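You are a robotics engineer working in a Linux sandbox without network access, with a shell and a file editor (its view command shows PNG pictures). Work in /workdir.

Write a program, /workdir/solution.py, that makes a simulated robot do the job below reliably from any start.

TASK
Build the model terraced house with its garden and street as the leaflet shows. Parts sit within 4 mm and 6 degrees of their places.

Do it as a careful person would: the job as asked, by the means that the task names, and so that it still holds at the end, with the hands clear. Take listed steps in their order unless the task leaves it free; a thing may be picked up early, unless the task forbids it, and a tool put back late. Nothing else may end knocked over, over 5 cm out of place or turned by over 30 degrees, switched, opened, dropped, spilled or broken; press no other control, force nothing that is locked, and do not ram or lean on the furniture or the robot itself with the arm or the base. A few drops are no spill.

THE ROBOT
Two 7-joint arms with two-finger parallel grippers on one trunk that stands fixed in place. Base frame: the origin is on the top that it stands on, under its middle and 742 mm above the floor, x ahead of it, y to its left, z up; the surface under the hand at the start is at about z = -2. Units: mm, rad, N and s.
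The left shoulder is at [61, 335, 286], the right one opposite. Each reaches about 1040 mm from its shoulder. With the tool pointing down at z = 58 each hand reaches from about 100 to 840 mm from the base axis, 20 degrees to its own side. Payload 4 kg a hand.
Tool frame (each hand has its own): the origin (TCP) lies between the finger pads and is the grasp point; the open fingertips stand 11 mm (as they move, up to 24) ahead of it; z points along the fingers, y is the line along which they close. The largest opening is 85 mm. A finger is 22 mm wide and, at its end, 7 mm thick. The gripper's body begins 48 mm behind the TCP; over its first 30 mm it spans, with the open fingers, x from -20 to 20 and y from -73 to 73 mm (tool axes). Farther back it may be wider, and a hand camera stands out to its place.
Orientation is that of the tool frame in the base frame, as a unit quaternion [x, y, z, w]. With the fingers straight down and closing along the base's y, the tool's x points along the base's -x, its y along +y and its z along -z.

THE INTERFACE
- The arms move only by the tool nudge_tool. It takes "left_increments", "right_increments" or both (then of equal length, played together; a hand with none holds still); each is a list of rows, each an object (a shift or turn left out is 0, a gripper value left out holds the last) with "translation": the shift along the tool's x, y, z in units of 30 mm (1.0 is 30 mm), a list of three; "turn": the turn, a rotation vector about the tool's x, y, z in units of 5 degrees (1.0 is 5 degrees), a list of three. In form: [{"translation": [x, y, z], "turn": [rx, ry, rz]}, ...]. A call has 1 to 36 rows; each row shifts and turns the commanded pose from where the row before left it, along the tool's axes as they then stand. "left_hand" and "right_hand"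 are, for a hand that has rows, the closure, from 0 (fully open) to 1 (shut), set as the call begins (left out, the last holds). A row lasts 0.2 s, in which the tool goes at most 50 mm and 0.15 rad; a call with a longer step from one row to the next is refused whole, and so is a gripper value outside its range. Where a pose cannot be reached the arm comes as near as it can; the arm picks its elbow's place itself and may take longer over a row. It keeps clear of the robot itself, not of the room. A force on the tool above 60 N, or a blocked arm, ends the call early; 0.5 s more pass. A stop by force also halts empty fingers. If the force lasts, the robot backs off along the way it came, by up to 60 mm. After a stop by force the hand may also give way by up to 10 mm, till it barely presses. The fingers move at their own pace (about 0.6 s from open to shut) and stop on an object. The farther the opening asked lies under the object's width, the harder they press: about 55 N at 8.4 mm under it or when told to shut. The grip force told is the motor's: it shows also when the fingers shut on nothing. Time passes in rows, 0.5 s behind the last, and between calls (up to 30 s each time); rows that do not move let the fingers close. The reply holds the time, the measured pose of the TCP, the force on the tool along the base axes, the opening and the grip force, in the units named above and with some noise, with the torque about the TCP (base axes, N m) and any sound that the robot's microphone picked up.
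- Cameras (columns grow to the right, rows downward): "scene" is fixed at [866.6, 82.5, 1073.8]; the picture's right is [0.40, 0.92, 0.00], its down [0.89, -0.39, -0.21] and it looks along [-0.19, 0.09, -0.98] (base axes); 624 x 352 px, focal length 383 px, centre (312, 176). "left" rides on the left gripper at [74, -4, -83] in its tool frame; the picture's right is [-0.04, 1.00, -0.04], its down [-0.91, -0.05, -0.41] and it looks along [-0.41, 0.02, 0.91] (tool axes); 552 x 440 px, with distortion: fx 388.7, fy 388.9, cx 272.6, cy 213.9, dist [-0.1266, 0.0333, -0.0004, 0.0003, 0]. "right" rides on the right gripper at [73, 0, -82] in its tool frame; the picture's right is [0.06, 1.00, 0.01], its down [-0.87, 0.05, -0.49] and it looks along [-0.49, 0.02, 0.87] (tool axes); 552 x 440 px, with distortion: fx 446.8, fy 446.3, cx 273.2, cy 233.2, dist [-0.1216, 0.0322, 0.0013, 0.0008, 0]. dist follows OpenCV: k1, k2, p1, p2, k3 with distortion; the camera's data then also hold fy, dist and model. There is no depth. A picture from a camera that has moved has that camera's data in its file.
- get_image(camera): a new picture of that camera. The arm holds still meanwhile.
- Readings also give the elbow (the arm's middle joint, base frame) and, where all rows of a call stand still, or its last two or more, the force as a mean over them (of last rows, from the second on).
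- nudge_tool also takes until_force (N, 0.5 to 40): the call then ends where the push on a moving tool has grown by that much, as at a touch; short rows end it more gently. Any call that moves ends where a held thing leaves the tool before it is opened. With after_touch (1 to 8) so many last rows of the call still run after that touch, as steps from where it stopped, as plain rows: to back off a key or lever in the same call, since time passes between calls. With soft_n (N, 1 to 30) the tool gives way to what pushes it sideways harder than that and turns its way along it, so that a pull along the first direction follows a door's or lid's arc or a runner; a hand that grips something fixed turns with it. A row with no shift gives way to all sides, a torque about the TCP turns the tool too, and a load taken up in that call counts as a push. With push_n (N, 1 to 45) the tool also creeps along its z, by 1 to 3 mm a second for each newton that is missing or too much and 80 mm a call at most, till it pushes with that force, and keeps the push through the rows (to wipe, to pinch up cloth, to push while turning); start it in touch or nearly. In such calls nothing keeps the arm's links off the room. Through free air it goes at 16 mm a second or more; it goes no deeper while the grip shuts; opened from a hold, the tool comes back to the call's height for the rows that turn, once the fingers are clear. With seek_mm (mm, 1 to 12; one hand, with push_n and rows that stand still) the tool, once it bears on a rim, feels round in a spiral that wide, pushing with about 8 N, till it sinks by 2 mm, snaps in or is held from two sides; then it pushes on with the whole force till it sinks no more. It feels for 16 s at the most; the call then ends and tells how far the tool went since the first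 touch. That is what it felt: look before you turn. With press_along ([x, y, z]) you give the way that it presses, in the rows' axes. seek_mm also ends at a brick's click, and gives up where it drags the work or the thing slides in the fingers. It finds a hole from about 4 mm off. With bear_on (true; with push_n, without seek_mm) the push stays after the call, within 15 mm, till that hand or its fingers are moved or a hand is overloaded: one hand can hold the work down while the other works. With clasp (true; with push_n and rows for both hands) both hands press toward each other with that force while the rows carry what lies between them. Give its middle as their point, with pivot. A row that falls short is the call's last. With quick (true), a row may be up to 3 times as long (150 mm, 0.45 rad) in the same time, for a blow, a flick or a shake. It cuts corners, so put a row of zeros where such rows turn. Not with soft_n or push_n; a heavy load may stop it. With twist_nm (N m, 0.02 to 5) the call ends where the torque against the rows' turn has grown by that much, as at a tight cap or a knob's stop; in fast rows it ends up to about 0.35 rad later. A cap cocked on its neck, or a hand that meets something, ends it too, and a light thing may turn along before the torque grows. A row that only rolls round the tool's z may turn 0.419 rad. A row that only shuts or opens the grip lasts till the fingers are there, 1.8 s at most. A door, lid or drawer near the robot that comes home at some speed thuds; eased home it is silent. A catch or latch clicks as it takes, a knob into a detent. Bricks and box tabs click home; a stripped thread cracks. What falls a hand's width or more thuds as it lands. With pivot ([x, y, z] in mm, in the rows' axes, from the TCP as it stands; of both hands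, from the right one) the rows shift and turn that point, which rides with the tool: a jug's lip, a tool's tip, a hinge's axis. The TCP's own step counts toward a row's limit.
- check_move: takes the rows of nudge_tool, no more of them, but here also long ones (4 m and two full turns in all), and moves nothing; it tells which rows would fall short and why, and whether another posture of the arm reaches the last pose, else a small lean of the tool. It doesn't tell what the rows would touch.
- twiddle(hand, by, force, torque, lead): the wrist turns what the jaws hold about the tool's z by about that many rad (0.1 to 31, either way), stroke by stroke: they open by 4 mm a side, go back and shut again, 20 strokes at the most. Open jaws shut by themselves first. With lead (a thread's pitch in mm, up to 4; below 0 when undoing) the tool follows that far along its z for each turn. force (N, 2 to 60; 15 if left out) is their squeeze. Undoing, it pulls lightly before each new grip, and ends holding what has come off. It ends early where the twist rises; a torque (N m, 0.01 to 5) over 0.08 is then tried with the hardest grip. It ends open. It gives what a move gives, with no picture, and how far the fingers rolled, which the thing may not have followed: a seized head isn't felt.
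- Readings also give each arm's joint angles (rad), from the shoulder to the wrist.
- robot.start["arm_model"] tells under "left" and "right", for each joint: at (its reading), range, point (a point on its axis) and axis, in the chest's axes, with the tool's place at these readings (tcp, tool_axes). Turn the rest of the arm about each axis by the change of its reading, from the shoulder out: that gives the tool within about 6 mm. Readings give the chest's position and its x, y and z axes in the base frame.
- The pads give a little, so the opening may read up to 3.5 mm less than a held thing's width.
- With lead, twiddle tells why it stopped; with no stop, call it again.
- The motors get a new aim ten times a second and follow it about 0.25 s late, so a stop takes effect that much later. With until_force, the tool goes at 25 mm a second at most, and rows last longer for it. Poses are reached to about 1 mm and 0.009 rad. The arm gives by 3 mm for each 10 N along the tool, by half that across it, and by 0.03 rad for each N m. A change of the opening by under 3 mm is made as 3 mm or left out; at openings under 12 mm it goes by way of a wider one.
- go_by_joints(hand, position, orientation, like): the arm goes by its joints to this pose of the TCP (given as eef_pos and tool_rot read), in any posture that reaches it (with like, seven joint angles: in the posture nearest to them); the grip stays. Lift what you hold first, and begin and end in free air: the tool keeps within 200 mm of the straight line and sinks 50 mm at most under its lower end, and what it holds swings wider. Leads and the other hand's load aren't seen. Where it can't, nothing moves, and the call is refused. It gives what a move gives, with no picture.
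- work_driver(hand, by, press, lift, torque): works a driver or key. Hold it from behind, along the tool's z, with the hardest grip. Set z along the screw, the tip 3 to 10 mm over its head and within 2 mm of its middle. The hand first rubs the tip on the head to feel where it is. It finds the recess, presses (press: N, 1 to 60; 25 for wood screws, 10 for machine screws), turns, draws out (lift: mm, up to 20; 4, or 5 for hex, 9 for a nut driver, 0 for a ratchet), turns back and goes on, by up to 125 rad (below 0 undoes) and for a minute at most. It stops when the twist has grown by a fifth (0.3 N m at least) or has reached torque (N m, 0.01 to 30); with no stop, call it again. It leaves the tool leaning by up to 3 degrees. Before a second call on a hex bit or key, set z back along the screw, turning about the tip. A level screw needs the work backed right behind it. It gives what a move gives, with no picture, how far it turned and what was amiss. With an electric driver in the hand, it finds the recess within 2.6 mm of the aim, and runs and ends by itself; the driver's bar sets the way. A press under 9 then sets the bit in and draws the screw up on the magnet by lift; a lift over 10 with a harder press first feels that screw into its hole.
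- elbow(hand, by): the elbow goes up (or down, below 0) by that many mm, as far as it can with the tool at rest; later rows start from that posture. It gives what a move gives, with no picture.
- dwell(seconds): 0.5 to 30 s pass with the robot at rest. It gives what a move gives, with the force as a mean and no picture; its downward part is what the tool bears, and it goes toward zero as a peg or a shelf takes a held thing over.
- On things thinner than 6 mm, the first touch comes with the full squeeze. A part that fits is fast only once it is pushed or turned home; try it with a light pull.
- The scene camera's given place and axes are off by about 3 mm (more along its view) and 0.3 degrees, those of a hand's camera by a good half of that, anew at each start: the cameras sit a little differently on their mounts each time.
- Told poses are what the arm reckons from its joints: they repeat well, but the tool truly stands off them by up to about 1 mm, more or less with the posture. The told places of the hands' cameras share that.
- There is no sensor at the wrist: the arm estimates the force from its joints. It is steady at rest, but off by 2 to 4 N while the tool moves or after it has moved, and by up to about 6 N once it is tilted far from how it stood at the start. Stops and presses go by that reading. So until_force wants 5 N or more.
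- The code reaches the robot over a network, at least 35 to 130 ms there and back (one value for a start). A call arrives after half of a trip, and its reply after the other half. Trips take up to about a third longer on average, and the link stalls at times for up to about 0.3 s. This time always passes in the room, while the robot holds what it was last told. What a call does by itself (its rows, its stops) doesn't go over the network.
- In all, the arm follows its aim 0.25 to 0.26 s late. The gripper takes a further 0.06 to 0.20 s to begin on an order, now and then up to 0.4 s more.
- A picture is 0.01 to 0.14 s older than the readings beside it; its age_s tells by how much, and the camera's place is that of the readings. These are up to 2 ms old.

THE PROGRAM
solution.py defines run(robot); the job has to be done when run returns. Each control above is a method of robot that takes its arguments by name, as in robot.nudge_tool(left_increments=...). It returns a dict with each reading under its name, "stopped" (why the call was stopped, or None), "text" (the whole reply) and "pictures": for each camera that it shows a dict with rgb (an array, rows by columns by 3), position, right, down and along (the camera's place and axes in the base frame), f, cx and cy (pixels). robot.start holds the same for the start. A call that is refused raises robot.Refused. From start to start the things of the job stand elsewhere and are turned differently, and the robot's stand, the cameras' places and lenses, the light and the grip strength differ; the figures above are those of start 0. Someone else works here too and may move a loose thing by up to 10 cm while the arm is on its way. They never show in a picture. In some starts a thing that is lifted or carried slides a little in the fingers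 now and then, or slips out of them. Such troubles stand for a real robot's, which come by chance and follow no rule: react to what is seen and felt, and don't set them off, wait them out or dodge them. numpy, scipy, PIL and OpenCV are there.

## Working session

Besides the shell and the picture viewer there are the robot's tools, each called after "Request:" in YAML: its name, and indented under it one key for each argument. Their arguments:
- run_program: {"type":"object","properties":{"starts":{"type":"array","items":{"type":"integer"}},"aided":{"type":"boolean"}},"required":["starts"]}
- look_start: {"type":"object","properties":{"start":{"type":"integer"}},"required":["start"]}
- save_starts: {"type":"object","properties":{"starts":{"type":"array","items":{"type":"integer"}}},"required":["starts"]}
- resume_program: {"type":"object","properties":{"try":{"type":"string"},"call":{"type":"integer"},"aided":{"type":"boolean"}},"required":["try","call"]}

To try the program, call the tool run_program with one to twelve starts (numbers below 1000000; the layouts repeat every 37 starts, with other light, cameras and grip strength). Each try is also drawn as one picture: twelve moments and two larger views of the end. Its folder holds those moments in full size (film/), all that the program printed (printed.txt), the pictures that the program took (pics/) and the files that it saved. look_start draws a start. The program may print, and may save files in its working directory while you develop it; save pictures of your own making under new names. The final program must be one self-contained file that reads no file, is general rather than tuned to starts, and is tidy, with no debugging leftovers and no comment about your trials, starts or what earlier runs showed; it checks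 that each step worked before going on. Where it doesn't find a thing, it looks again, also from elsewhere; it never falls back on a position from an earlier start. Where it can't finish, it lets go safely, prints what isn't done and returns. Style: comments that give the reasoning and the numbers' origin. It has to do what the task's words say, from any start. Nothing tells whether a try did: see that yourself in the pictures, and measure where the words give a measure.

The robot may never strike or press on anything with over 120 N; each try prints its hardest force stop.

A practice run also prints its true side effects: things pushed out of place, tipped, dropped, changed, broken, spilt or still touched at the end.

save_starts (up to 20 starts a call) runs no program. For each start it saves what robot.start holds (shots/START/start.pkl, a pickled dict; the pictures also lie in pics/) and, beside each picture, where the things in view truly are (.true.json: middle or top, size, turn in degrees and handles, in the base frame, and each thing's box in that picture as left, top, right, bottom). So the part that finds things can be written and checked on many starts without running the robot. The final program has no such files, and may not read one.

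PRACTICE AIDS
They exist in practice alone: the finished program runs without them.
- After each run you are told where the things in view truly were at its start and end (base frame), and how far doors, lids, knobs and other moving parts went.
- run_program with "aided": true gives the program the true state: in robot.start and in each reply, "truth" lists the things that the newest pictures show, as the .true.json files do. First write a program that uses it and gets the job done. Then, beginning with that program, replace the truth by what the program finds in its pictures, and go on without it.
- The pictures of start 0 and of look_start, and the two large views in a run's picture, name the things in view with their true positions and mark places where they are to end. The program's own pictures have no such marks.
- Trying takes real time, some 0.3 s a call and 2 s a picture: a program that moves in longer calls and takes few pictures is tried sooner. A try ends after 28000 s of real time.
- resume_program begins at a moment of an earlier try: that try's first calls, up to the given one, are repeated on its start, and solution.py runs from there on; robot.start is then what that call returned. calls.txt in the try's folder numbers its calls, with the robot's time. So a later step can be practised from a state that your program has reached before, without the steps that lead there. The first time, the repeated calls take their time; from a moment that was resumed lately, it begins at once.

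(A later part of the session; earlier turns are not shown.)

```bash
cd /workdir && cat src/06_finder.py
```

```text
# ---------------------------------------------------------------------------------------------
# Finding the things
# ---------------------------------------------------------------------------------------------

class Unfinished(Exception):
    """Something stands in the way of the job that the program cannot put right."""


# How many of each part the kit holds, and how well such a part usually matches its model. Large
# things are looked for first, so that none is taken for a smaller one.
KIT = {"roof": (1, 0.55), "long wall": (4, 0.65), "plain wall": (4, 0.6), "bay window": (1, 0.75),
       "bay roof": (1, 0.65), "railing": (2, 0.55), "pillar box": (1, 0.4), "stack": (1, 0.7), "path": (1, 0.6),
       "tree": (1, 0.45), "lamp": (1, 0.28), "pot": (2, 0.6)}
LONG_WALLS = ("door wall", "yard wall", "window wall", "window wall")
FOUND, SURE = 0.62, 0.85                                 # of the usual match; chance gives up to half


def fallen_attitudes(name):
    """How a part may have fallen. A wall may come to lean at any angle on whatever is beside it."""
    if name.endswith("wall"):
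        return [pose(turn=side * angle * DEG * X) for angle in (90, 78, 65, 50, 35, 18)
                for side in ((1, -1) if name in ONE_WAY else (1,))]
    return [toppled(model(name, 1.0), down) for down in ((X,) if name in ROUND else (X, -X, Y, -Y))]


class Table(Rig):
    """The arms and what is known of the things on the table."""

    def __init__(self, robot):
        super().__init__(robot)
        self.scale = 0.96                                # the middle of the kit's sizes, till measured
        self.plot = self.mat = self.leaflet = None
        self.missing = []                                # kinds of parts that are not found at present
        self.built = {}                                  # each part in its place, and the thing it sits on

    def find_large(self, name, view, middle, half_sides, step):
        """Roughly finds the plot, the mat or the leaflet in the scene camera's view."""
        shape = model(name, 1.0 if name == "leaflet" else self.scale)
        trials = sweep(shape, [view], lattice(*half_sides, step) + middle, spun(shape, np.eye(4), period(name), 1.4 * step),
                       SOFT if step < 10 else BROAD, wanted=8, middle_shows=name == "leaflet")
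        found = [Thing(name, shape, where) for where in trials]
        for thing in found:
            play = Play([], thing.pose, (6, 6, 3), (0, 0, 1.5), 0.02 * (name != "leaflet"))
            thing.merit = search(thing, [view], self.things, play, (BROAD, SOFT, SOFT, SHARP, SHARP))
        self.things.append(max(found, key=lambda thing: thing.merit))
        return self.things[-1]

    def lay_out(self, view):
        self.things = []
        self.plot = self.find_large("plot", view, 550 * X, (280, 450), 8)
        beside = self.plot.pose[:3, 3] * (1, 1, 0)
        self.mat = self.find_large("bare mat", view, beside - MAT_HEIGHT * Z, (160, 300), 12)
        self.leaflet = self.find_large("leaflet", view, beside - 300 * X - MAT_HEIGHT * Z, (220, 450), 12)

    def measure_kit(self, views):
        """Fits the plot, the mat and the leaflet to the hands' views. The plot gives the kit's size."""
        plot, mat, leaflet = self.plot, self.mat, self.leaflet
        rounds = (BROAD, BROAD, SOFT, SOFT, SHARP, SHARP)
        for spread in (1.0, 0.3):
            search(plot, views, [], Play([], plot.pose, 7 * spread, (0, 0, spread), 0.015 * spread), rounds, 250)
        # The pads have fixed where each camera sits; it may yet be turned a little about them.
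        mounts = [Play([view for view in views if view.arm is arm], inv(arm.mount), 0.3, 0.2, own=True)
                  for arm in self.arms]
        fit([plot], views, [Play([plot], plot.pose, 3, (0, 0, 1), 0.02)]
            + mounts + [Play([view], view.pose, 0.2, 0.02) for view in views], reaches=(3, 2, 2, 1.5))
        for arm, mount in zip(self.arms, mounts):
            arm.trim = arm.trim @ mount.change
        self.scale = round(self.scale * length(plot.pose[:3, 0]), 4)
        for thing in (plot, mat):
            thing.shape, thing.pose = model(thing.name, self.scale), squared(thing.pose)
        mat.pose[2, 3] = plot.corners[:, 2].min()
        leaflet.pose[2, 3] = mat.corners[:, 2].min()
        for spread in (1.0, 0.3):
            search(mat, views, [plot], Play([], mat.pose, (8 * spread, 8 * spread, 0), (0, 0, spread)), rounds)
            search(leaflet, views, [plot], Play([], leaflet.pose, (15 * spread, 40 * spread, 0), (0, 0, 4 * spread)),
                   rounds, 300)
        mat.name, mat.shape = "mat", model("mat", self.scale)
        mat.pose = max(mat.pose, mat.pose @ pose(turn=np.pi * Z), key=lambda way: likelihood(mat.at(way), views, [plot]))
        search(mat, views, [plot], Play([], mat.pose, (1.5, 1.5, 0), (0, 0, 0.2)))
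        self.things.append(Thing("table", Shape([(box(900, 900, (-30, 0)), "wood")], pitch=100), leaflet.pose.copy()))

    def past_rim(self, points):
        """How far points lie outside the mat, seen from above; negative on it."""
        return (np.abs(apply(inv(self.mat.pose), points)) - self.mat.shape.high)[..., :2].max(-1)

    def on_ground(self, points):
        """The points on the mat, or on the table beside it, that lie under these."""
        points = np.array(points, float)
        points[..., 2] = self.mat.pose[2, 3] - MAT_HEIGHT * self.scale * (self.past_rim(points) > 0)
        return points

    def may_tilt(self, thing):
        """Whether a part has fallen, or hangs so far over the mat's rim that it tips."""
        return (thing.pose[2, 2] < np.cos(3 * DEG)
                or self.past_rim(thing.corners).min() < 1 and self.past_rim(thing.middle) > -2)

    def resting_play(self, thing, mm):
        """The play of a part on the ground."""
        tilts, turn = self.may_tilt(thing), mm / thing.shape.radius / DEG
        return Play([thing], pose(thing.middle), (mm, mm, mm if tilts else 0.4), (turn * tilts, turn * tilts, turn))

    def set_on_ground(self, thing):
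        """Puts right what the pictures leave open: a part neither floats nor sinks in."""
        points = apply(thing.pose, thing.shape.cage)
        sunk = (self.on_ground(points) - points)[np.abs(self.past_rim(points)) > 1.5, 2]
        if len(sunk) and (sunk.max() > 0 or not self.may_tilt(thing)):
            thing.pose = raised(thing.pose, sunk.max())

    def candidates(self, name, views, places, attitudes, wanted):
        """Likely poses for a part, best first, that none of the other things has taken."""
        shape, others, found = model(name, self.scale), self.obstacles(), []
        for other in others:
            local = apply(inv(other.pose), places + 5 * Z)
            inside = ((local > other.shape.low) & (local < other.shape.high)).all(1)
            inside[inside] = other.shape.outside(local[inside]) < -1
            places = places[~inside]
        for attitude in attitudes:
            span = period(name) if attitude[2, 2] > 0.999 else 2 * np.pi
            found += [Thing(name, shape, where) for where in
                      sweep(shape, views, places, spun(shape, attitude, span, 5), wanted=wanted)]
        for thing in found:
            thing.merit = search(thing, self.showing(thing, views), others, self.resting_play(thing, 2), (SOFT,) * 3, 60)
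        return sorted(found, key=lambda thing: -thing.merit)

    @staticmethod
    def showing(thing, views, count=5):
        """The nearest views that have a thing in them."""
        views = [view for view in views if view.covers(np.vstack([thing.corners, thing.middle])).any()]
        return sorted(views, key=lambda view: length(view.eye - thing.middle))[:count]

    def judge(self, thing, views, *but):
        """Notes and returns how well a thing matches the views, given what else stands around."""
        match = Match(thing, self.showing(thing, views), self.obstacles(thing, *but))
        usual = KIT.get(thing.name, KIT["long wall"])[1]
        thing.merit = (match(thing.pose[None], SHARP)[0] + match(thing.pose[None], SOFT)[0]) / 2 / usual
        return thing.merit

    def refine(self, thing, views):
        others, views = self.obstacles(thing), self.showing(thing, views)
        # A long part matches fairly well all along its length, so that way is searched most widely.
        sliding = (thing.shape.high - thing.shape.low) * 0.1 * (np.abs(thing.pose[2, :3]) < 0.3)
        search(thing, views, others, Play([], thing.pose, sliding, 0), (SOFT, SOFT, SHARP), 60)
        search(thing, views, others, self.resting_play(thing, 1.5))
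        fit([thing], views, [self.resting_play(thing, 1.5)], others, (3, 2, 2))
        return self.judge(thing, views)

    def free(self, thing, *but):
        return not any(thing.overlaps(other) for other in self.obstacles(*but) if other.name not in ("mat", "table"))

    def best_of(self, found, views):
        """The candidate that matches best once refined. Only those that stand a chance are refined."""
        found = [thing for thing in found if self.free(thing)]
        best = None
        for thing in sorted(found, key=lambda thing: -thing.merit):
            if best and thing.merit < best.merit - 0.08:
                break
            (self.judge if thing.refined else self.refine)(thing, views)
            thing.refined = True
            if self.free(thing) and not (best and best.merit > thing.merit):
                best = thing
        return best

    def find_parts(self, views, places, fallen):
        """Looks at these places for the parts that are missing: standing or, if allowed, lying or leaning."""
        places = self.on_ground(places)
        for name in [name for name in KIT if name in self.missing]:
            count = self.missing.count(name)
            found, lying = self.candidates(name, views, places, [np.eye(4)], 4 + 7 * count), None
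            for _ in range(count):
                best = self.best_of(found + (lying or []), views)
                if fallen and lying is None and not (best and best.merit > SURE):
                    lying = self.candidates(name, views, places, fallen_attitudes(name), 2 + 3 * count)
                    best = self.best_of(found + lying, views)
                log("  find", name, best and (best.middle, best.pose[2, :3], round(best.merit, 2)))
                if best and best.merit > FOUND:
                    self.set_on_ground(best)
                    self.things.append(best)
                    self.missing.remove(name)

    def tell_walls_apart(self, views):
        """Names the long walls, and finds the door wall's front, by where their panes are."""
        walls = [thing for thing in self.things if thing.name == "long wall"]

        def evidence(wall, name, turn):
            # Against any wall and in any light, a pane's log(blue / red) is higher by 0.3 or more.
            # This is how much of that ratio's variance such panes would explain.
            named, total = Thing(name, model(name, self.scale), wall.pose @ pose(turn=turn * Z)), 0.0
            shape, spots = named.shape, apply(named.pose, named.shape.spots)
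            for view in views:
                area = (rotate(named.pose, shape.spot_normals * Y) * unit(view.eye - spots)).sum(1)
                shown = (area > 0.05) & view.shows(named, spots, self.obstacles(wall))
                if shown.sum() > 20:
                    u, v = view.project(spots[shown])[0].round().astype(int).T
                    blue = np.log(view.rgb[v, u] + 10.0) @ (-1, 0, 1)
                    panes = 0.3 * (shape.spot_colours[shown] == list(COLOURS).index("glass"))
                    total += area[shown].sum() * (blue.var() - (blue - panes).var())
            return total, turn

        readings = [{name: max(evidence(wall, name, turn) for turn in (0, np.pi)) for name in set(LONG_WALLS)}
                    for wall in walls]
        log("walls", [np.array([r[n][0] for n in LONG_WALLS[:3]]) for r in readings])
        unnamed = Counter(LONG_WALLS) - Counter(thing.name for thing in self.things)
        names = max(itertools.permutations(unnamed.elements()),
                    key=lambda names: sum(reading[name][0] for reading, name in zip(readings, names)))
        for wall, reading, name in zip(walls, readings, names):
            wall.name, wall.shape = name, model(name, self.scale)
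            wall.pose = wall.pose @ pose(turn=reading[name][1] * Z)

    def look_over(self, wider):
        """Views of the whole mat in three staggered rows, so that no line of sight repeats."""
        views = []
        for arm in (self.right, self.left):
            ways = np.sign(apply(inv(self.mat.pose), arm.shoulder + 2 * Y * arm.shoulder))    # to this arm's corner
            for x, y in ((430, 160), (260, 170), (90, 150), (130, 0), (300, 20), (450, 10),
                         (410, -130), (240, -120), (70, -135)):
                views.append(self.look_down(arm, apply(self.mat.pose, ways * (x, y, 0) * (1 + wider)), 335 * (1 + wider)))
            self.park(arm)
        return [view for view in views if view]

    def survey(self):
        """Finds the plot, the mat, the leaflet and every part."""
        for arm in (self.right, self.left):
            self.straighten(arm)
            self.set_width(arm, 50)
            arm.trim_camera(self.picture(arm))
            self.set_width(arm, WIDEST)
        for wider in (0, 0.1, 0.2):
            self.lay_out(self.picture())
            views = self.look_over(wider)
            self.measure_kit(views)
            self.missing = [name for name, (count, _) in KIT.items() for _ in range(count)]
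            self.find_parts(views, apply(self.mat.pose, lattice(*(self.mat.shape.high[:2] + 100 + 400 * wider), 4)), wider > 0)
            log("survey", self.scale, self.missing, [(t.name, t.pose[:3, 3], round(likelihood(t, views, self.things[:3]), 2)) for t in self.things[:3]])
            if not self.missing:
                break
        self.tell_walls_apart(views)

    def loose(self):
        return [thing for thing in self.obstacles(*self.built) if thing.name in (*KIT, *LONG_WALLS)]

    def nearer_arm(self, point):
        return min(self.arms, key=lambda arm: length(arm.shoulder - point) + 1000 * bool(arm.load))

    def review(self, arm, part):
        """Looks at a part and its neighbours afresh, and finds again those that have moved."""
        view = self.look_down(arm, self.on_ground(part.middle), 290)
        if not view:
            raise Mishap(f"the {part.name} cannot be looked at")
        gone = []
        for thing in self.loose():
            whole = len(view.outline(thing, self.obstacles())[0]) / len(view.outline(thing, None)[0])
            if whole > (0.4 if thing is part else 0.85):
                trial = thing.at(thing.pose)
                search(trial, [view], self.obstacles(thing), Play([], trial.pose, (1, 1, 0.3), 0), (SOFT, SHARP), 30)
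                if self.judge(trial, [view], thing) < 0.75 * FOUND or thing is part and trial.merit < FOUND:
                    gone.append(thing)
                if thing is part or trial.merit < 0.7: log("  review", thing.name, round(whole, 2), round(trial.merit, 2), (trial.pose - thing.pose)[:3, 3], view.n)  # DEV
        if gone:
            self.find_again(gone)
        return not gone

    def find_again(self, gone):
        """Looks for things round about where they last were, then farther afield."""
        for thing in gone:
            self.things.remove(thing)
            self.missing.append(thing.name if thing.name in KIT else "long wall")
        spots = self.on_ground([thing.middle for thing in gone])
        centre = (spots.min(0) + spots.max(0)) / 2
        for radius in length(spots - centre).max() + np.array([125, 200]):
            targets = centre + ring(radius * 0.55, 0, sides=5)[:-1]
            views = [self.look_down(self.nearer_arm(centre), target, 260 + radius / 2) for target in targets]
            places = lattice(radius, radius, 4)
            self.find_parts([view for view in views if view], centre + places[length(places) < radius], True)
            self.tell_walls_apart([view for view in views if view])
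            if not self.missing:
                return
        views = self.look_over(0.1)
        self.find_parts(views, apply(self.mat.pose, lattice(*(self.mat.shape.high[:2] + 160), 4)), True)
        self.tell_walls_apart(views)
```

```bash
cd /workdir && cat src/07_grips.py src/08_build.py
```

```text
# ---------------------------------------------------------------------------------------------
# Choosing grips
# ---------------------------------------------------------------------------------------------

def wall_pinches(half):
    return [(Y, box(half, 2, (0, WALL_HEIGHT))), (Z, box(half, 2, (0, WALL_HEIGHT)))]


# Where a part can be pinched: the line along which the fingers close, and the block between them.
PINCHES = {
    **{name: wall_pinches(66.4) for name in LONG_WALLS},
    "plain wall": wall_pinches(46.4),
    "roof": [(Y, box(18, 3, (50, 62)))],
    "bay window": [(X, box(24, (0, 12), (0, 46))), (Y, box(15, 12, (0, 46)))],
    "bay roof": [(X, box(26, (0, 5), (0, 11))), (Y, box(17, (-14, 12), (0, 11)))],
    "path": [(axis, box(13, 21, (0, 10))) for axis in (X, Y)],
    "stack": [(axis, box(11, 20, (0, 24))) for axis in (X, Y)],
    "railing": [(axis, box(34, 6, (0, 11))) for axis in (X, Y)],
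    "pot": [(Y, box(3, 7.1, (0, 19)))],
    "pillar box": [(Y, box(3, 10.5, (22, 42)))],
    "tree": [(Y, box(4, 15, (32, 50)))],
    "lamp": [(Y, box(3, 7.5, (70, 84))), (Y, box(2.5, 2.8, (22, 62)))],
}


@lru_cache(maxsize=None)
def grips(name, scale):
    """All grips on a part: the tool's poses in the part's frame, the openings and how poor each is."""
    found, middle = [], model(name, scale).middle
    for axis, block in PINCHES[name]:
        low, high = block.min(0) * scale, block.max(0) * scale
        width, counts = (high - low) @ axis, np.where(axis, 1, np.ceil(high - low)).astype(int)
        face = low + (high - low) * (np.indices(counts).reshape(3, -1).T + 0.5) / counts    # a point a square mm
        for angle in np.arange(0, 360, 5) * DEG:
            along = rotate(pose(turn=angle * axis), Y if axis[2] else -Z)
            axes = frame((low + high) / 2, np.cross(axis, along), axis, along)
            across, _, deep = apply(inv(axes), face).T
            shares = np.array([0.3] if name in ROUND else [0.15, 0.3, 0.5, 0.7, 0.85, 0.95])
            for aside in (across.max() + PAD_HALF_WIDTH - 3) * np.r_[0, shares, -shares]:
                under = np.abs(across - aside) < PAD_HALF_WIDTH
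                first, last = deep[under].min() - 0.5, deep[under].max() + 0.5
                # The tips stop a millimetre short of the face that the part would rest on.
                ground = np.argmax(np.abs(along))
                floor = ((high - low)[ground] / 2 - 1.1 - PAD_HALF_WIDTH * abs(axes[ground, 0])
                         - aside * axes[ground, 0] * np.sign(along[ground])) / abs(along[ground])
                for tip in {min(floor, first + depth) for depth in (20, 15, 11)} | {min(last, first + 20)}:
                    touched = face[under & (deep < tip)]
                    if len(touched) >= min(len(face) / 4, 50):
                        lever = length((touched.mean(0) - middle)[:2])
                        poor = 60 / len(touched) + (lever / 30) ** 2 + abs(aside) / 200 + 0.12 * (tip > floor - 1)
                        tool = axes @ pose((aside, 0, tip - fingertip(width)))
                        found += [(tool @ pose(turn=roll * Z), width, poor) for roll in (0, np.pi)[:1 + (name in ONE_WAY)]]
    return tuple(np.array(column) for column in zip(*found))


def symmetries(name):
    return poses(np.zeros(3), np.outer(np.arange(0, 2 * np.pi - 0.01, period(name) or 20 * DEG), Z))


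def backed(tool, distance):
    return tool @ pose(-distance * Z)


class Stance(NamedTuple):
    """One way to hold a part: the tool's pose, the part's pose in it, and the opening for the approach."""
    cost: float
    tool: np.ndarray = None
    hold: np.ndarray = None
    width: float = 0.0
    opening: float = 0.0


class Access:
    """The ways in which a hand can come to a part at one pose, hold it and lift it by `rise`."""

    def __init__(self, part, scale, others, rise):
        self.part, self.rise = part, rise
        self.others = [other for other in others if length(other.middle - part.middle) < other.shape.radius + 450]
        self.grips, self.widths, self.poorness = grips(part.name, scale)
        self.tools = part.pose @ symmetries(part.name) @ self.grips[:, None]
        self.rough, self.crowding = lru_cache(None)(self.rough), lru_cache(None)(self.crowding)

    def rough(self, arm):
        """For each grip and each way round, the cost of leaning and of stretching; no more than the true cost."""
        lean = np.arccos(np.clip(-self.tools[..., 2, 2], -1, 1)) / DEG
        stretch = np.maximum(arm.stretch(backed(self.tools, 30)), arm.stretch(raised(self.tools, self.rise)))
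        return np.where((lean < 62) & (stretch < -3), (lean / 50) ** 2 + (np.maximum(stretch + 40, 0) / 60) ** 2, np.inf)

    def crowding(self, grip, way):
        """The cost of the narrowest gap round the hand as it comes and goes, and the opening to come with."""
        tool, width, best = self.tools[grip, way], self.widths[grip], (np.inf, 0.0)
        shut = Thing("hand", hand_shape(round(width + 1)), tool)
        if shut.gap(self.others, 1) < 0.7 or shut.gap([self.part], 0) < -0.3:
            return best
        lifted = 7.0
        for height in np.arange(5, self.rise, 14):
            lifted = shut.at(raised(tool, height)).gap(self.others, lifted)
        for spare in (16, 8) if lifted > 1.5 else ():
            opening, gap = min(width + spare, WIDEST), lifted
            for distance in (5, 15, 30, 45):
                gap = Thing("hand", hand_shape(round(opening)), backed(tool, distance)).gap(self.others, gap)
            if gap > 1.5:
                best = min(best, (((7 - gap) / 4) ** 2 + (16 - spare) / 50, opening))
        return best

    def stance(self, arm, grip, limit=np.inf):
        """The best way round for this arm and grip, if it costs under the limit."""
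        best, rough = Stance(limit), self.rough(arm)[grip]
        for way in np.argsort(rough):
            if rough[way] >= best.cost - 0.03:
                break
            crowding, opening = self.crowding(grip, way)
            if rough[way] + crowding < best.cost:
                tool = self.tools[grip, way]
                cost = rough[way] + crowding + arm.strain([raised(tool, self.rise), tool], self.others)
                if cost < best.cost:
                    best = Stance(cost, tool, inv(self.grips[grip]), self.widths[grip], opening)
        return best if best.cost < limit else Stance(np.inf)


class Plan(NamedTuple):
    cost: float
    arm: Arm
    stances: list


def best_grip(arms, *accesses, least=np.inf):
    """The arm, and its stances with one grip, that serve all these accesses best; or None."""
    poorness, best = accesses[0].poorness, None
    bounds = np.array([poorness + sum(access.rough(arm).min(1) for access in accesses) for arm in arms])
    for tried, (side, grip) in enumerate(zip(*np.unravel_index(np.argsort(bounds, axis=None), bounds.shape))):
        if bounds[side, grip] >= least - min(0.1 + 0.01 * tried, 0.4):    # good enough
            break
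        cost, stances = poorness[grip], []
        for access in accesses:
            stances.append(access.stance(arms[side], grip, least - cost))
            cost += stances[-1].cost
            if cost >= least:
                break
        else:
            best, least = Plan(cost, arms[side], stances), cost
    return best


# ---------------------------------------------------------------------------------------------
# The build
# ---------------------------------------------------------------------------------------------

class Place(NamedTuple):
    """Where a part goes on the plot or the roof, and the top of the grooves or pegs that take it."""
    name: str
    position: tuple
    entry: float
    host: str = "plot"
    heading: float = 0.0


def storey(height, front, back):
    return [*[Place("plain wall", (side * HALF_FRONT, HOUSE_Y, height), POST_TOP, heading=np.pi / 2) for side in (1, -1)],
            Place(front, (0, HOUSE_Y - HALF_SIDE, height), POST_TOP), Place(back, (0, HOUSE_Y + HALF_SIDE, height), POST_TOP)]


# The leaflet's steps 2 to 10. Of step 3 the path comes first, while there is room beside it.
LEAFLET = [
    *storey(0, "door wall", "yard wall"),
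    Place("path", (*PATH, 0), SHORT_PEG),
    Place("bay window", (*BAY, 0), LONG_PEG),
    Place("bay roof", (*BAY, 46), LONG_PEG),
    *storey(WALL_HEIGHT, "window wall", "window wall"),
    Place("roof", (0, HOUSE_Y, POST_TOP - 6), POST_TOP),
    Place("stack", (CHIMNEY_X, 0, CHIMNEY_Z), CHIMNEY_PEG, "roof"),
    *[Place("pot", (CHIMNEY_X, side, CHIMNEY_Z + 24), CHIMNEY_PEG, "roof") for side in (-11, 11)],
    *[Place("railing", (*where, 0), SHORT_PEG) for where in RAILINGS],
    Place("tree", (*TREE, 0), SHORT_PEG),
    Place("pillar box", (*PILLAR_BOX, 0), SHORT_PEG),
    Place("lamp", (*LAMP, 0), SHORT_PEG),
]


class Builder(Table):
    """Fetches the parts and puts them in their places."""

    HOVER = 18.0                                         # mm over the pegs or grooves for the first look

    def host(self, place):
        return next(thing for thing in self.things if thing.name == place.host)

    def goal(self, place):
        return self.host(place).pose @ pose(np.array(place.position) * self.scale, place.heading * Z)

    def depth(self, place):
        """How far a part goes down its pegs or grooves."""
        return (place.entry - place.position[2]) * self.scale

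    def access(self, part, where, rise):
        return Access(part.at(where), self.scale, self.obstacles(part), rise)

    # --- Taking hold and letting go ---

    def take(self, arm, part, stance):
        """Grips a part that stands or lies free, and lifts it clear of the ground."""
        part.pose = stance.tool @ stance.hold
        self.set_width(arm, min(stance.opening + 25, WIDEST))      # wider at first, to see past the fingers
        inside = fingertip(stance.opening) - apply(stance.hold, part.shape.corners)[:, 2].min()
        self.go(arm, backed(stance.tool, min(inside, 25) + 20))
        self.move(arm, [arm.pose])
        view, seen = self.picture(arm), part.at(part.pose)
        others = self.obstacles(part)
        search(seen, [view], others, Play([], pose(seen.middle), (1.5, 1.5, 0), (0, 0, 1)), (BROAD, SOFT, SOFT), 60)
        fit([seen], [view], [Play([seen], pose(seen.middle), (1, 1, 0), (0, 0, 1))], others, (4, 3, 2))
        match = likelihood(seen, [view], others) / KIT.get(part.name, KIT["long wall"])[1]
        log("  hover", view.n, round(match, 2), seen.middle - part.middle, turn_between(part.pose, seen.pose) / DEG)
        if match < 0.45 or not near(seen.pose, part.pose, 4, 5):
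            raise Mishap(f"the {part.name} is not where it was")
        part.pose, tool = seen.pose, seen.pose @ inv(stance.hold)
        self.set_width(arm, stance.opening)
        way_in = line(arm.pose, backed(tool, 25), 5) + line(backed(tool, 25), tool, 4)
        if self.move(arm, way_in + [tool], until_force=8) and not near(arm.pose, tool, 2, 2):
            raise Mishap(f"the fingers met something on their way to the {part.name}")
        tips = apply(tool, box(PAD_HALF_WIDTH, stance.width / 2, [fingertip(stance.width)] * 2))
        clear = (tips - self.on_ground(tips))[:, 2].min()
        if clear < 2:
            # A flat part leaves no height to spare, so the ground is felt for. The tips swing down as they shut.
            swing = (fingertip(stance.width) - fingertip(arm.width)) * -tool[2, 2]
            if self.move(arm, line(arm.pose, raised(tool, -clear - swing - 3), 1.2), until_force=6):
                log("  ground", round(arm.pose[2, 3] - (tool[2, 3] - clear - swing), 2))
                tool = raised(tool, arm.pose[2, 3] + swing + 0.5 - tool[2, 3])
            self.settle(arm, tool)
        self.set_width(arm, 0)
        log("  shut", arm.width, round(stance.width, 1), (arm.pose - tool)[:3, 3])
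        if not -3.5 < arm.width - stance.width < 2 or arm.width < 1.5:
            self.set_width(arm, stance.opening)
            raise Mishap(f"the fingers did not shut on the {part.name} as they should")
        arm.load, arm.hold = part, stance.hold
        self.move(arm, line(arm.pose, raised(tool, 6), 2) + line(raised(tool, 6), raised(tool, 30), 6))

    def let_go(self, arm, opening):
        """Opens the fingers and draws them off the part."""
        part = arm.unload()
        self.set_width(arm, opening)
        self.move(arm, line(arm.pose, backed(arm.pose, 45), 10))
        return part

    def lower(self, arm, target):
        """Lowers the load straight down till it bears: slowly at first, and again where it is due to.
        Returns how far above the target it then is."""
        start, goal = arm.pose, target @ inv(arm.hold)
        drop = start[2, 3] - goal[2, 3]
        depths = [0.0]
        while depths[-1] < drop + 4:
            depths.append(depths[-1] + (4 if 7 < depths[-1] < drop - 12 else 1.2))
        before = arm.force  # DEV
        self.move(arm, [raised(start, -depth) for depth in depths[1:]], until_force=6)
        log("  lower", round(drop, 1), "left", round(arm.pose[2, 3] - goal[2, 3], 1), arm.force - before, (arm.pose - start)[:2, 3])
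        return arm.pose[2, 3] - goal[2, 3]

    # --- Measuring a part in the hand against its place ---

    def watch(self, arm, tools, focus):
        """Brings the other hand's camera to where it sees the focus points from the side, clear of this arm
        at all of these poses."""
        watcher, target, things = self.other(arm), focus.mean(0), self.obstacles()
        postures = arm.postures(tools)
        bodies = [arm.body(tool, joints) for tool, joints in zip(tools, postures)]
        own_sight, options = unit(target - (tools[0] @ arm.mount)[:3, 3]), []
        for bearing, rise in itertools.product(np.arange(0, 360, 15) * DEG, np.array([22, 32, 42, 55]) * DEG):
            out = np.cos(rise) * np.array([np.cos(bearing), np.sin(bearing), np.tan(rise)])
            hidden = 1 - in_sight(target + 300 * out, focus, bodies[0][3], things + bodies[0][:3]).mean()
            for distance, roll in itertools.product((210, 260, 320, 390), (0, 1, -1)):
                # The camera hangs upside down, which keeps the wrist high.
                post = watcher.looking(target + distance * out, target, roll * np.cross(out, Z) - Z)
                cost = (3 * hidden + (out @ own_sight) ** 2 + distance / 250 + rise / 2 + 0.15 * abs(roll)
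                        + length((post - watcher.pose)[:3, 3]) / 1500)
                if watcher.stretch(post) < -15:
                    options.append((cost, len(options), post))
        for cost, _, post in sorted(options):
            hand = watcher.hand(post)
            if hand.gap(things, 30) >= 30 and hand.gap(sum(bodies, []), 50) >= 50 and watcher.strain([post], things) < 0.5:
                pieces = watcher.body(post, watcher.postures([post])[0])
                if all(piece.gap(sum(bodies, []), 50) >= 50 for piece in pieces) and self.travel(watcher, post):
                    log("  watch", round(cost, 2), (post @ watcher.mount)[:3, 3] - target)
                    self.move(watcher, [watcher.pose])
                    return True
        return False

    def carry_along(self, host, before):
        """Moves what is built on a host as the host has moved."""
        for part in [part for part, under in self.built.items() if under is host]:
            was, part.pose = part.pose, host.pose @ inv(before) @ part.pose
            self.carry_along(part, was)

    def measure(self, arm, host, focus):
        """Finds how the part sits in the fingers and where its place is. Both are taken from the same two
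        pictures, so that the cameras' and the arms' own errors cancel."""
        part, others, before = arm.load, self.obstacles(), host.pose
        views = own, side = self.picture(arm), self.picture(self.other(arm))
        part.pose, pinch = arm.pose @ arm.hold, backed(arm.pose, 6 - fingertip(arm.width))
        was = part.pose  # DEV
        search(part, views, others, Play([], pinch, (1.5, 0.5, 4), (0, 2, 0)), (BROAD, BROAD, SOFT, SOFT, SHARP), 150)
        search(host, views, others + [part], Play([], pose(focus.mean(0)), (1, 1, 0.2), (0, 0, 0.3)), (SOFT, SOFT, SHARP), 60)
        plays = [Play([part], pinch, (1.5, 0.4, 1.5), (0.3, 1.5, 0.3)), Play([host], pose(focus.mean(0)), (1.5, 1.5, 0.5), (0, 0, 0.5)),
                 Play([own], pinch, 0.2, 0.1), Play([side], pose(focus.mean(0)), 1.2, 0.2)]
        fit([part, host], views, plays, others, focus=focus)
        log("  measure", own.n, "part", apply(inv(was), part.pose[:3, 3]), turn_between(was, part.pose) / DEG, "host", (host.pose - before)[:3, 3], round(turn_between(before, host.pose)[2] / DEG, 2), "side", plays[3].taken[:3] * 1.2, "m", np.array([likelihood(t, [v], others + [part]) for t in (part, host) for v in views]))
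        arm.hold = inv(arm.pose) @ part.pose
        self.carry_along(host, before)
        snap(self, views, [part, host])  # DEV

    # --- One step of the leaflet ---

    def seat(self, arm, place, stance):
        """Carries the load to its place, lines it up, and lowers it home."""
        part, host, depth = arm.load, self.host(place), self.depth(place)
        way_round = inv(self.goal(place)) @ stance.tool @ stance.hold

        def target(height=0.0):
            return raised(self.goal(place) @ way_round, height)

        def tool(height):
            return target(height) @ inv(arm.hold)

        foot = part.shape.corners[part.shape.corners[:, 2] < 0.1]
        focus = np.vstack([apply(target(depth + gap), foot[::1 + len(foot) // 8]) for gap in (0.5, 4)])
        tools = [tool(depth + 4), tool(depth + self.HOVER), tool(0)]
        self.go(arm, tools[1])
        if not self.watch(arm, tools, focus):
            raise Mishap(f"the other hand cannot get a view of the {part.name}")
        self.measure(arm, host, focus)
        for attempt in range(4):
            for _ in range(3):
                self.settle(arm, tool(depth + 4))
                self.measure(arm, host, focus)
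                off = apply(part.pose, foot) - apply(target(depth + 4), foot)
                log("  off", off.mean(0), length(off[:, :2]).max().round(2))
                if length(off[:, :2]).max() < 0.45:
                    break
            short = self.lower(arm, target())
            self.measure(arm, host, apply(target(), foot))
            short = part.pose[2, 3] - target()[2, 3]
            log("  short", round(short, 2))
            if short < 2:
                self.built[self.let_go(arm, stance.opening)] = host
                return
            self.move(arm, line(arm.pose, raised(arm.pose, depth + 5 - short), 5))
        raise Mishap(f"the {part.name} does not go in")

    def restage(self, part, placing, least):
        """Sets a part down on a free spot of the mat, so turned that one grip takes it from there to its place."""
        picking, others = self.access(part, part.pose, 30), self.obstacles(part)
        spots = apply(self.mat.pose, lattice(*(self.mat.shape.high[:2] - 45), 20))
        above = np.vstack([apply(other.pose, other.shape.cage[::3]) for other in others])
        above = above[above[:, 2] > self.mat.pose[2, 3] + 3, :2]
        room = np.array([length(above - spot[:2]).min() for spot in spots]) - length(part.shape.high[:2])
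        stretch = np.min([length(spots - arm.shoulder) for arm in self.arms], axis=0)
        cost = np.where(room > 15, stretch / 4 + length(spots - placing.part.middle) / 8 - np.minimum(room, 50), np.inf)
        for _ in range(4):
            spot = spots[cost.argmin()]
            for heading in np.arange(0, period(part.name) or 1, np.pi / 4) if np.isfinite(cost.min()) else ():
                stage = pose(spot - placing.part.pose[:3, 3]) @ placing.part.pose @ pose(turn=heading * Z)
                staging = self.access(part, stage, 30)
                plan = best_grip(self.arms, placing, staging, least=least) and best_grip(self.arms, staging, picking)
                if plan:
                    _, arm, (down, up) = plan
                    log(" restage", spot, heading, arm.side)
                    self.take(arm, part, up)
                    self.go(arm, raised(down.tool, 20))
                    self.lower(arm, down.tool @ down.hold)
                    self.let_go(arm, down.opening).pose = stage
                    return
            cost[length(spots - spot) < 60] = np.inf
        raise Unfinished(f"no hand can bring the {part.name} to its place")

    def fetch(self, place):
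        """Picks up the handiest part for a place. Returns the arm and its stance at the place."""
        for _ in range(5):
            parts = [part for part in self.loose() if part.name == place.name]
            if not parts:
                raise Unfinished(f"no {place.name} is to be found")
            placing = self.access(parts[0], self.goal(place), self.depth(place) + self.HOVER)
            ideal = best_grip(self.arms, placing)
            if not ideal:
                raise Unfinished(f"no hand gets at the place of the {place.name}")
            plans = {part: best_grip(self.arms, placing, self.access(part, part.pose, 30), least=ideal.cost + 3.5)
                     for part in parts}
            part = min(parts, key=lambda part: plans[part].cost if plans[part] else np.inf)
            if not self.review(plans[part].arm if plans[part] else self.nearer_arm(part.middle), part):
                continue
            if plans[part]:
                _, arm, (down, up) = plans[part]
                log(" plan", arm.side, part.middle, "w", round(up.width), "tip", apply(inv(up.hold), fingertip(up.width) * Z), "cost", round(up.cost, 2), round(down.cost, 2), "z", down.tool[:3, 2])
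                self.take(arm, part, up)
                return arm, down
            self.restage(part, placing, ideal.cost + 3)
        raise Mishap(f"the {place.name} does not stay put")

    def build(self):
        self.survey()
        for place in LEAFLET:
            for attempt in range(4):
                log("==", place.name, attempt)
                try:
                    arm, stance = self.fetch(place)
                    self.seat(arm, place, stance)
                    break
                except Mishap as mishap:
                    log("MISHAP", mishap)
                    if self.left.load or self.right.load:
                        raise


def run(robot):
    Builder(robot).build()
```

```bash
cd /workdir && cat dev/trace.py dev/lib.py dev/portrait.py dev/mont.py
```

```text
# ---- development only ----
import pickle as _pk, time as _tm, traceback as _tb
np.set_printoptions(precision=2,suppress=True,linewidth=200,legacy='1.25')
_T0=_tm.time(); _S={'n':0,'t':0,'c':0,'truth':None}
def log(*a):
    with open('log.txt','a') as f: print(f"[{_S['c']} {_S['t']:.0f}s]",*a,file=f)
class _Spy:
    def __init__(s,r): s.r=r; s.start=r.start; s.Refused=r.Refused
    def __getattr__(s,n):
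        def call(**k):
            r=getattr(s.r,n)(**k); _S['c']+=1; _S['t']=r.get('time_s',_S['t']); _S['truth']=r.get('truth',_S['truth']); _S['last']=r
            if n!='get_image':
                h=k.get('hand') or ('left' if 'left_increments' in k else 'right')
                with open('moves.txt','a') as f: print(_S['c'],_S['t'],n[:5],h[0],len(k.get(h+'_increments',[])),{a:b for a,b in k.items() if not isinstance(b,list)},r[h+'_eef_pos'],'F',r[h+'_ft_force'],'w',r[h+'_width'],r[h+'_grasp_force'],'q',np.array(r[h+'_joint angles']),r['stopped'] or '',[l for l in r['text'].split('\n') if 'sound' in l or 'heard' in l] or '',file=f)
            return r
        return call
_pic=Rig.picture
def _picture(self,arm=None):
    v=_pic(self,arm); r=_S['last']; v.n=_S['n']
    _pk.dump(dict(pictures=r['pictures'],truth=r.get('truth'),pose=v.pose,call=_S['c'],things=[(t.name,t.pose) for t in self.things],scale=getattr(self,'scale',1),built=[(self.things.index(a),self.things.index(b)) for a,b in self.built.items()],missing=self.missing,
        arms={a.side:dict(pose=a.pose,width=a.width,joints=a.joints,hold=a.hold,trim=a.trim,load=a.load and a.load.name) for a in self.arms}),open(f"pic_{_S['n']:03d}.pkl",'wb')); _S['n']+=1
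    return v
Rig.picture=_picture
def snap(g,views,things):
    _pk.dump(dict(views=[(v.n,v.pose) for v in views],things=[(t.name,t.pose) for t in g.things],drawn=[g.things.index(t) for t in things],scale=g.scale),open(f"snap_{views[0].n:03d}.pkl",'wb'))
_run=run
def run(robot):
    _pk.dump(robot.start,open('start.pkl','wb')); _S['truth']=robot.start.get('truth')
    try: _run(_Spy(robot))
    except Exception: log(_tb.format_exc()); print(_tb.format_exc()[-600:])
    print(f"real {_tm.time()-_T0:.0f} cpu {_tm.process_time():.0f} sim {_S['t']:.0f} pics {_S['n']}")
import glob, pickle, sys, time
for _f in sorted(glob.glob('/workdir/src/*.py')): exec(compile(open(_f).read(),_f,'exec'))
from mont import mont
log=print
np.set_printoptions(precision=2,suppress=True,linewidth=160)
def oldview(run,i,start,width=85.2):
    r=pickle.load(open(f'/workdir/runs/{run}/pic_{i:03d}.pkl','rb')); h,p=list(r['pictures'].items())[0]
    s=pickle.load(open(f'/workdir/shots/{start}/start.pkl','rb'))
    v=View(p); v.camera=h; v.truth=r.get('truth')
    if h!='scene':
        T=pose(s[h+'_eef_pos'],Rotation.from_quat(s[h+'_tool_rot']).as_rotvec())
        v.mount=inv(T)@View(s['pictures'][h]).pose
        v.tool=v.pose@inv(v.mount); v.hands=[Thing('hand',hand_shape(width),v.tool)]
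    return v
def overlay(v,things,others=(),zoom=2,crop=None,size=None):
    P=[]
    for t in things:
        pts,st=v.outline(t,[*things,*others]); P.append(v.project(pts)[0])
    P=np.vstack(P); lo=np.zeros(2); hi=v.size
    if crop is not None:
        Q=P if crop is True else v.project(apply(crop.pose,crop.shape.corners))[0]
        if len(Q):
            c=(Q.min(0)+Q.max(0))/2; r=min((Q.max(0)-Q.min(0)).max()/2+12,300); lo=c-r; hi=c+r
            if size: zoom=size/(2*r)
    M=np.array([[zoom,0,-lo[0]*zoom],[0,zoom,-lo[1]*zoom]])
    im=cv2.warpAffine(v.rgb,M,tuple(np.round((hi-lo)*zoom).astype(int)),flags=cv2.INTER_CUBIC)
    for p in (P-lo)*zoom: cv2.circle(im,tuple(np.round(p*16).astype(int)),14,(0,255,255),-1,cv2.LINE_AA,4)
    return im
NAMES={'model house plot':'plot','yard wall':'yard wall','front door wall':'door wall','two window wall':'window wall','plain brick wall':'plain wall','bay window':'bay window','bay roof':'bay roof','slate roof':'roof','chimney stack':'stack','chimney pot':'pot','tiled path':'path','garden railing':'railing'}
SC=[.992,.937,.945,.963,.940,.996,.988,.926,.943,.975,.963,.978]
def truth_things(T,s):
    out=[]
    for t in T:
        if t['name'] not in NAMES: continue
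        n=NAMES[t['name']]; sh=model(n,s); R=pose(turn=(0,0,t['yaw']*DEG))
        c=np.array(t['centre']); c[2]=t['foot_top_z'][0]-sh.low[2]+sh.middle[2]
        th=Thing(n,sh,pose(c)@R@pose(-sh.middle)); th.t=t; out.append(th)
    return out
def ortho(V,T,xs,ys,z=0,res=1.0,grid=50):
    gx,gy=np.meshgrid(np.arange(*xs,res),np.arange(*ys,res)[::-1]); P=apply(T,np.stack([gx,gy,gx*0+z],-1).reshape(-1,3))
    best=np.full(len(P),1e9); out=np.zeros((len(P),3),np.uint8)
    for v in V:
        ok=v.covers(P); px=v.project(P)[0]; d=length((P-v.eye)[:,:2])+1000*((px[:,1]>270)&(abs(px[:,0]-296)>120))*(v.camera!='scene')+500*(v.camera=='scene')
        k=ok&(d<best); best[k]=d[k]
        out[k]=cv2.remap(v.rgb,px.reshape(*gx.shape,2).astype(np.float32),None,cv2.INTER_LINEAR).reshape(-1,3)[k]
    im=out.reshape(*gx.shape,3).copy()
    for x in range(-1000,1001,grid):
        u=int((x-xs[0])/res); cv2.line(im,(u,0),(u,8),(255,255,0),1); cv2.putText(im,str(x),(u+2,20),0,0.4,(255,255,0),1)
        w=int((ys[1]-x)/res); cv2.line(im,(0,w),(8,w),(255,255,0),1); cv2.putText(im,str(x),(10,w+4),0,0.4,(255,255,0),1)
        for y in range(-1000,1001,grid): cv2.circle(im,(u,int((ys[1]-y)/res)),1,(255,255,0),-1)
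    return im
class Replay:
    def __init__(s,run):
        s.dir=glob.glob(f'/workdir/runs/{run}')[0]; s.start=pickle.load(open(s.dir+'/start.pkl','rb')); s.rig=Rig(s); s.count=len(glob.glob(s.dir+'/pic_*.pkl'))
    def get_image(s,camera): return s.d
    def view(s,i,told=True):
        d=s.d=pickle.load(open(f'{s.dir}/pic_{i:03d}.pkl','rb')); cam=list(d['pictures'])[0]
        for a in s.rig.arms:
            k=d['arms'][a.side]; a.pose,a.width,a.joints=k['pose'],k['width'],k['joints']
        v=Rig.picture(s.rig,getattr(s.rig,cam,None)); v.camera=cam; v.truth=d['truth']; v.d=d; v.n=i
        if not told: v.pose=d['pose']
        return v
def world(st,pre='w'):
    r=Replay(f'008_start{st}'); g=r.rig=TOP(r); g.dbg={}
    W,g.scale,trims=pickle.load(open(f'/workdir/tmp/{pre}{st}.pkl','rb'))
    for a,t in zip(g.arms,trims): a.trim=t
    g.things=[Thing(n,Shape([(box(900, 900, (-30, 0)), "wood")], pitch=100) if n=='table' else model(n,1.0 if n=='leaflet' else g.scale),p) for n,p in W]
    g.plot,g.mat,g.leaflet=g.things[:3]
    V=[r.view(i) for i in range(2,19) if i!=10]
    return r,g,V
TOP=Table

_watch=Builder.watch
def watch(self,arm,tools,focus):
    if arm.load.name in ('roof','lamp','tree','pillar box','pot','railing') and not any(t.name==arm.load.name for t in self.built):
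        w=self.other(arm); back=arm.pose; self.park(w)
        up=pointing(self.plot.pose[:3,3]*(1,1,0)+(0,0,390),-Z,back[:3,0])
        if self.travel(arm,up):
            c=apply(arm.pose@arm.hold,arm.load.shape.middle); n=0; d=300 if arm.load.name=='roof' else 200; last=-999
            for b in range(0,360,10):
                out=np.array([np.cos(b*DEG),np.sin(b*DEG),-0.25 if arm.load.name=='roof' and n else -0.05])
                if n<3 and b-last>35 and self.travel(w,w.looking(c+d*out,c,-Z)):
                    self.move(w,[w.pose]); v=self.picture(w); log('portrait',arm.load.name,v.n); n+=1; last=b
            self.park(w); self.go(arm,back)
    return _watch(self,arm,tools,focus)
Builder.watch=watch
import cv2, numpy as np, pickle, sys
def load(run,i):
    r=pickle.load(open(f'{run}/pic_{i:03d}.pkl','rb'))
    return list(r['pictures'].values())[0]
def mont(ims,cols,out,scale=1.0,labels=None):
    ims=[cv2.resize(np.ascontiguousarray(i),None,fx=scale,fy=scale,interpolation=cv2.INTER_CUBIC if scale>1 else cv2.INTER_AREA) for i in ims]
    H=max(i.shape[0] for i in ims); W=max(i.shape[1] for i in ims)
    ims=[cv2.copyMakeBorder(i,0,H-i.shape[0],0,W-i.shape[1],cv2.BORDER_CONSTANT) for i in ims]
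    if labels:
        for im,l in zip(ims,labels):
            cv2.putText(im,str(l),(4,18),0,0.6,(0,0,0),3); cv2.putText(im,str(l),(4,18),0,0.6,(255,255,0),1)
    while len(ims)%cols: ims.append(np.zeros_like(ims[0]))
    cv2.imwrite(out,np.vstack([np.hstack(ims[i:i+cols]) for i in range(0,len(ims),cols)])[:,:,::-1])
if __name__=='__main__':
    run=sys.argv[1]; cols=int(sys.argv[2]); sc=float(sys.argv[3]); idx=[int(a) for a in sys.argv[4:]]
    mont([load(run,i)['rgb'] for i in idx],cols,'tmp/a.png',sc,idx)
```

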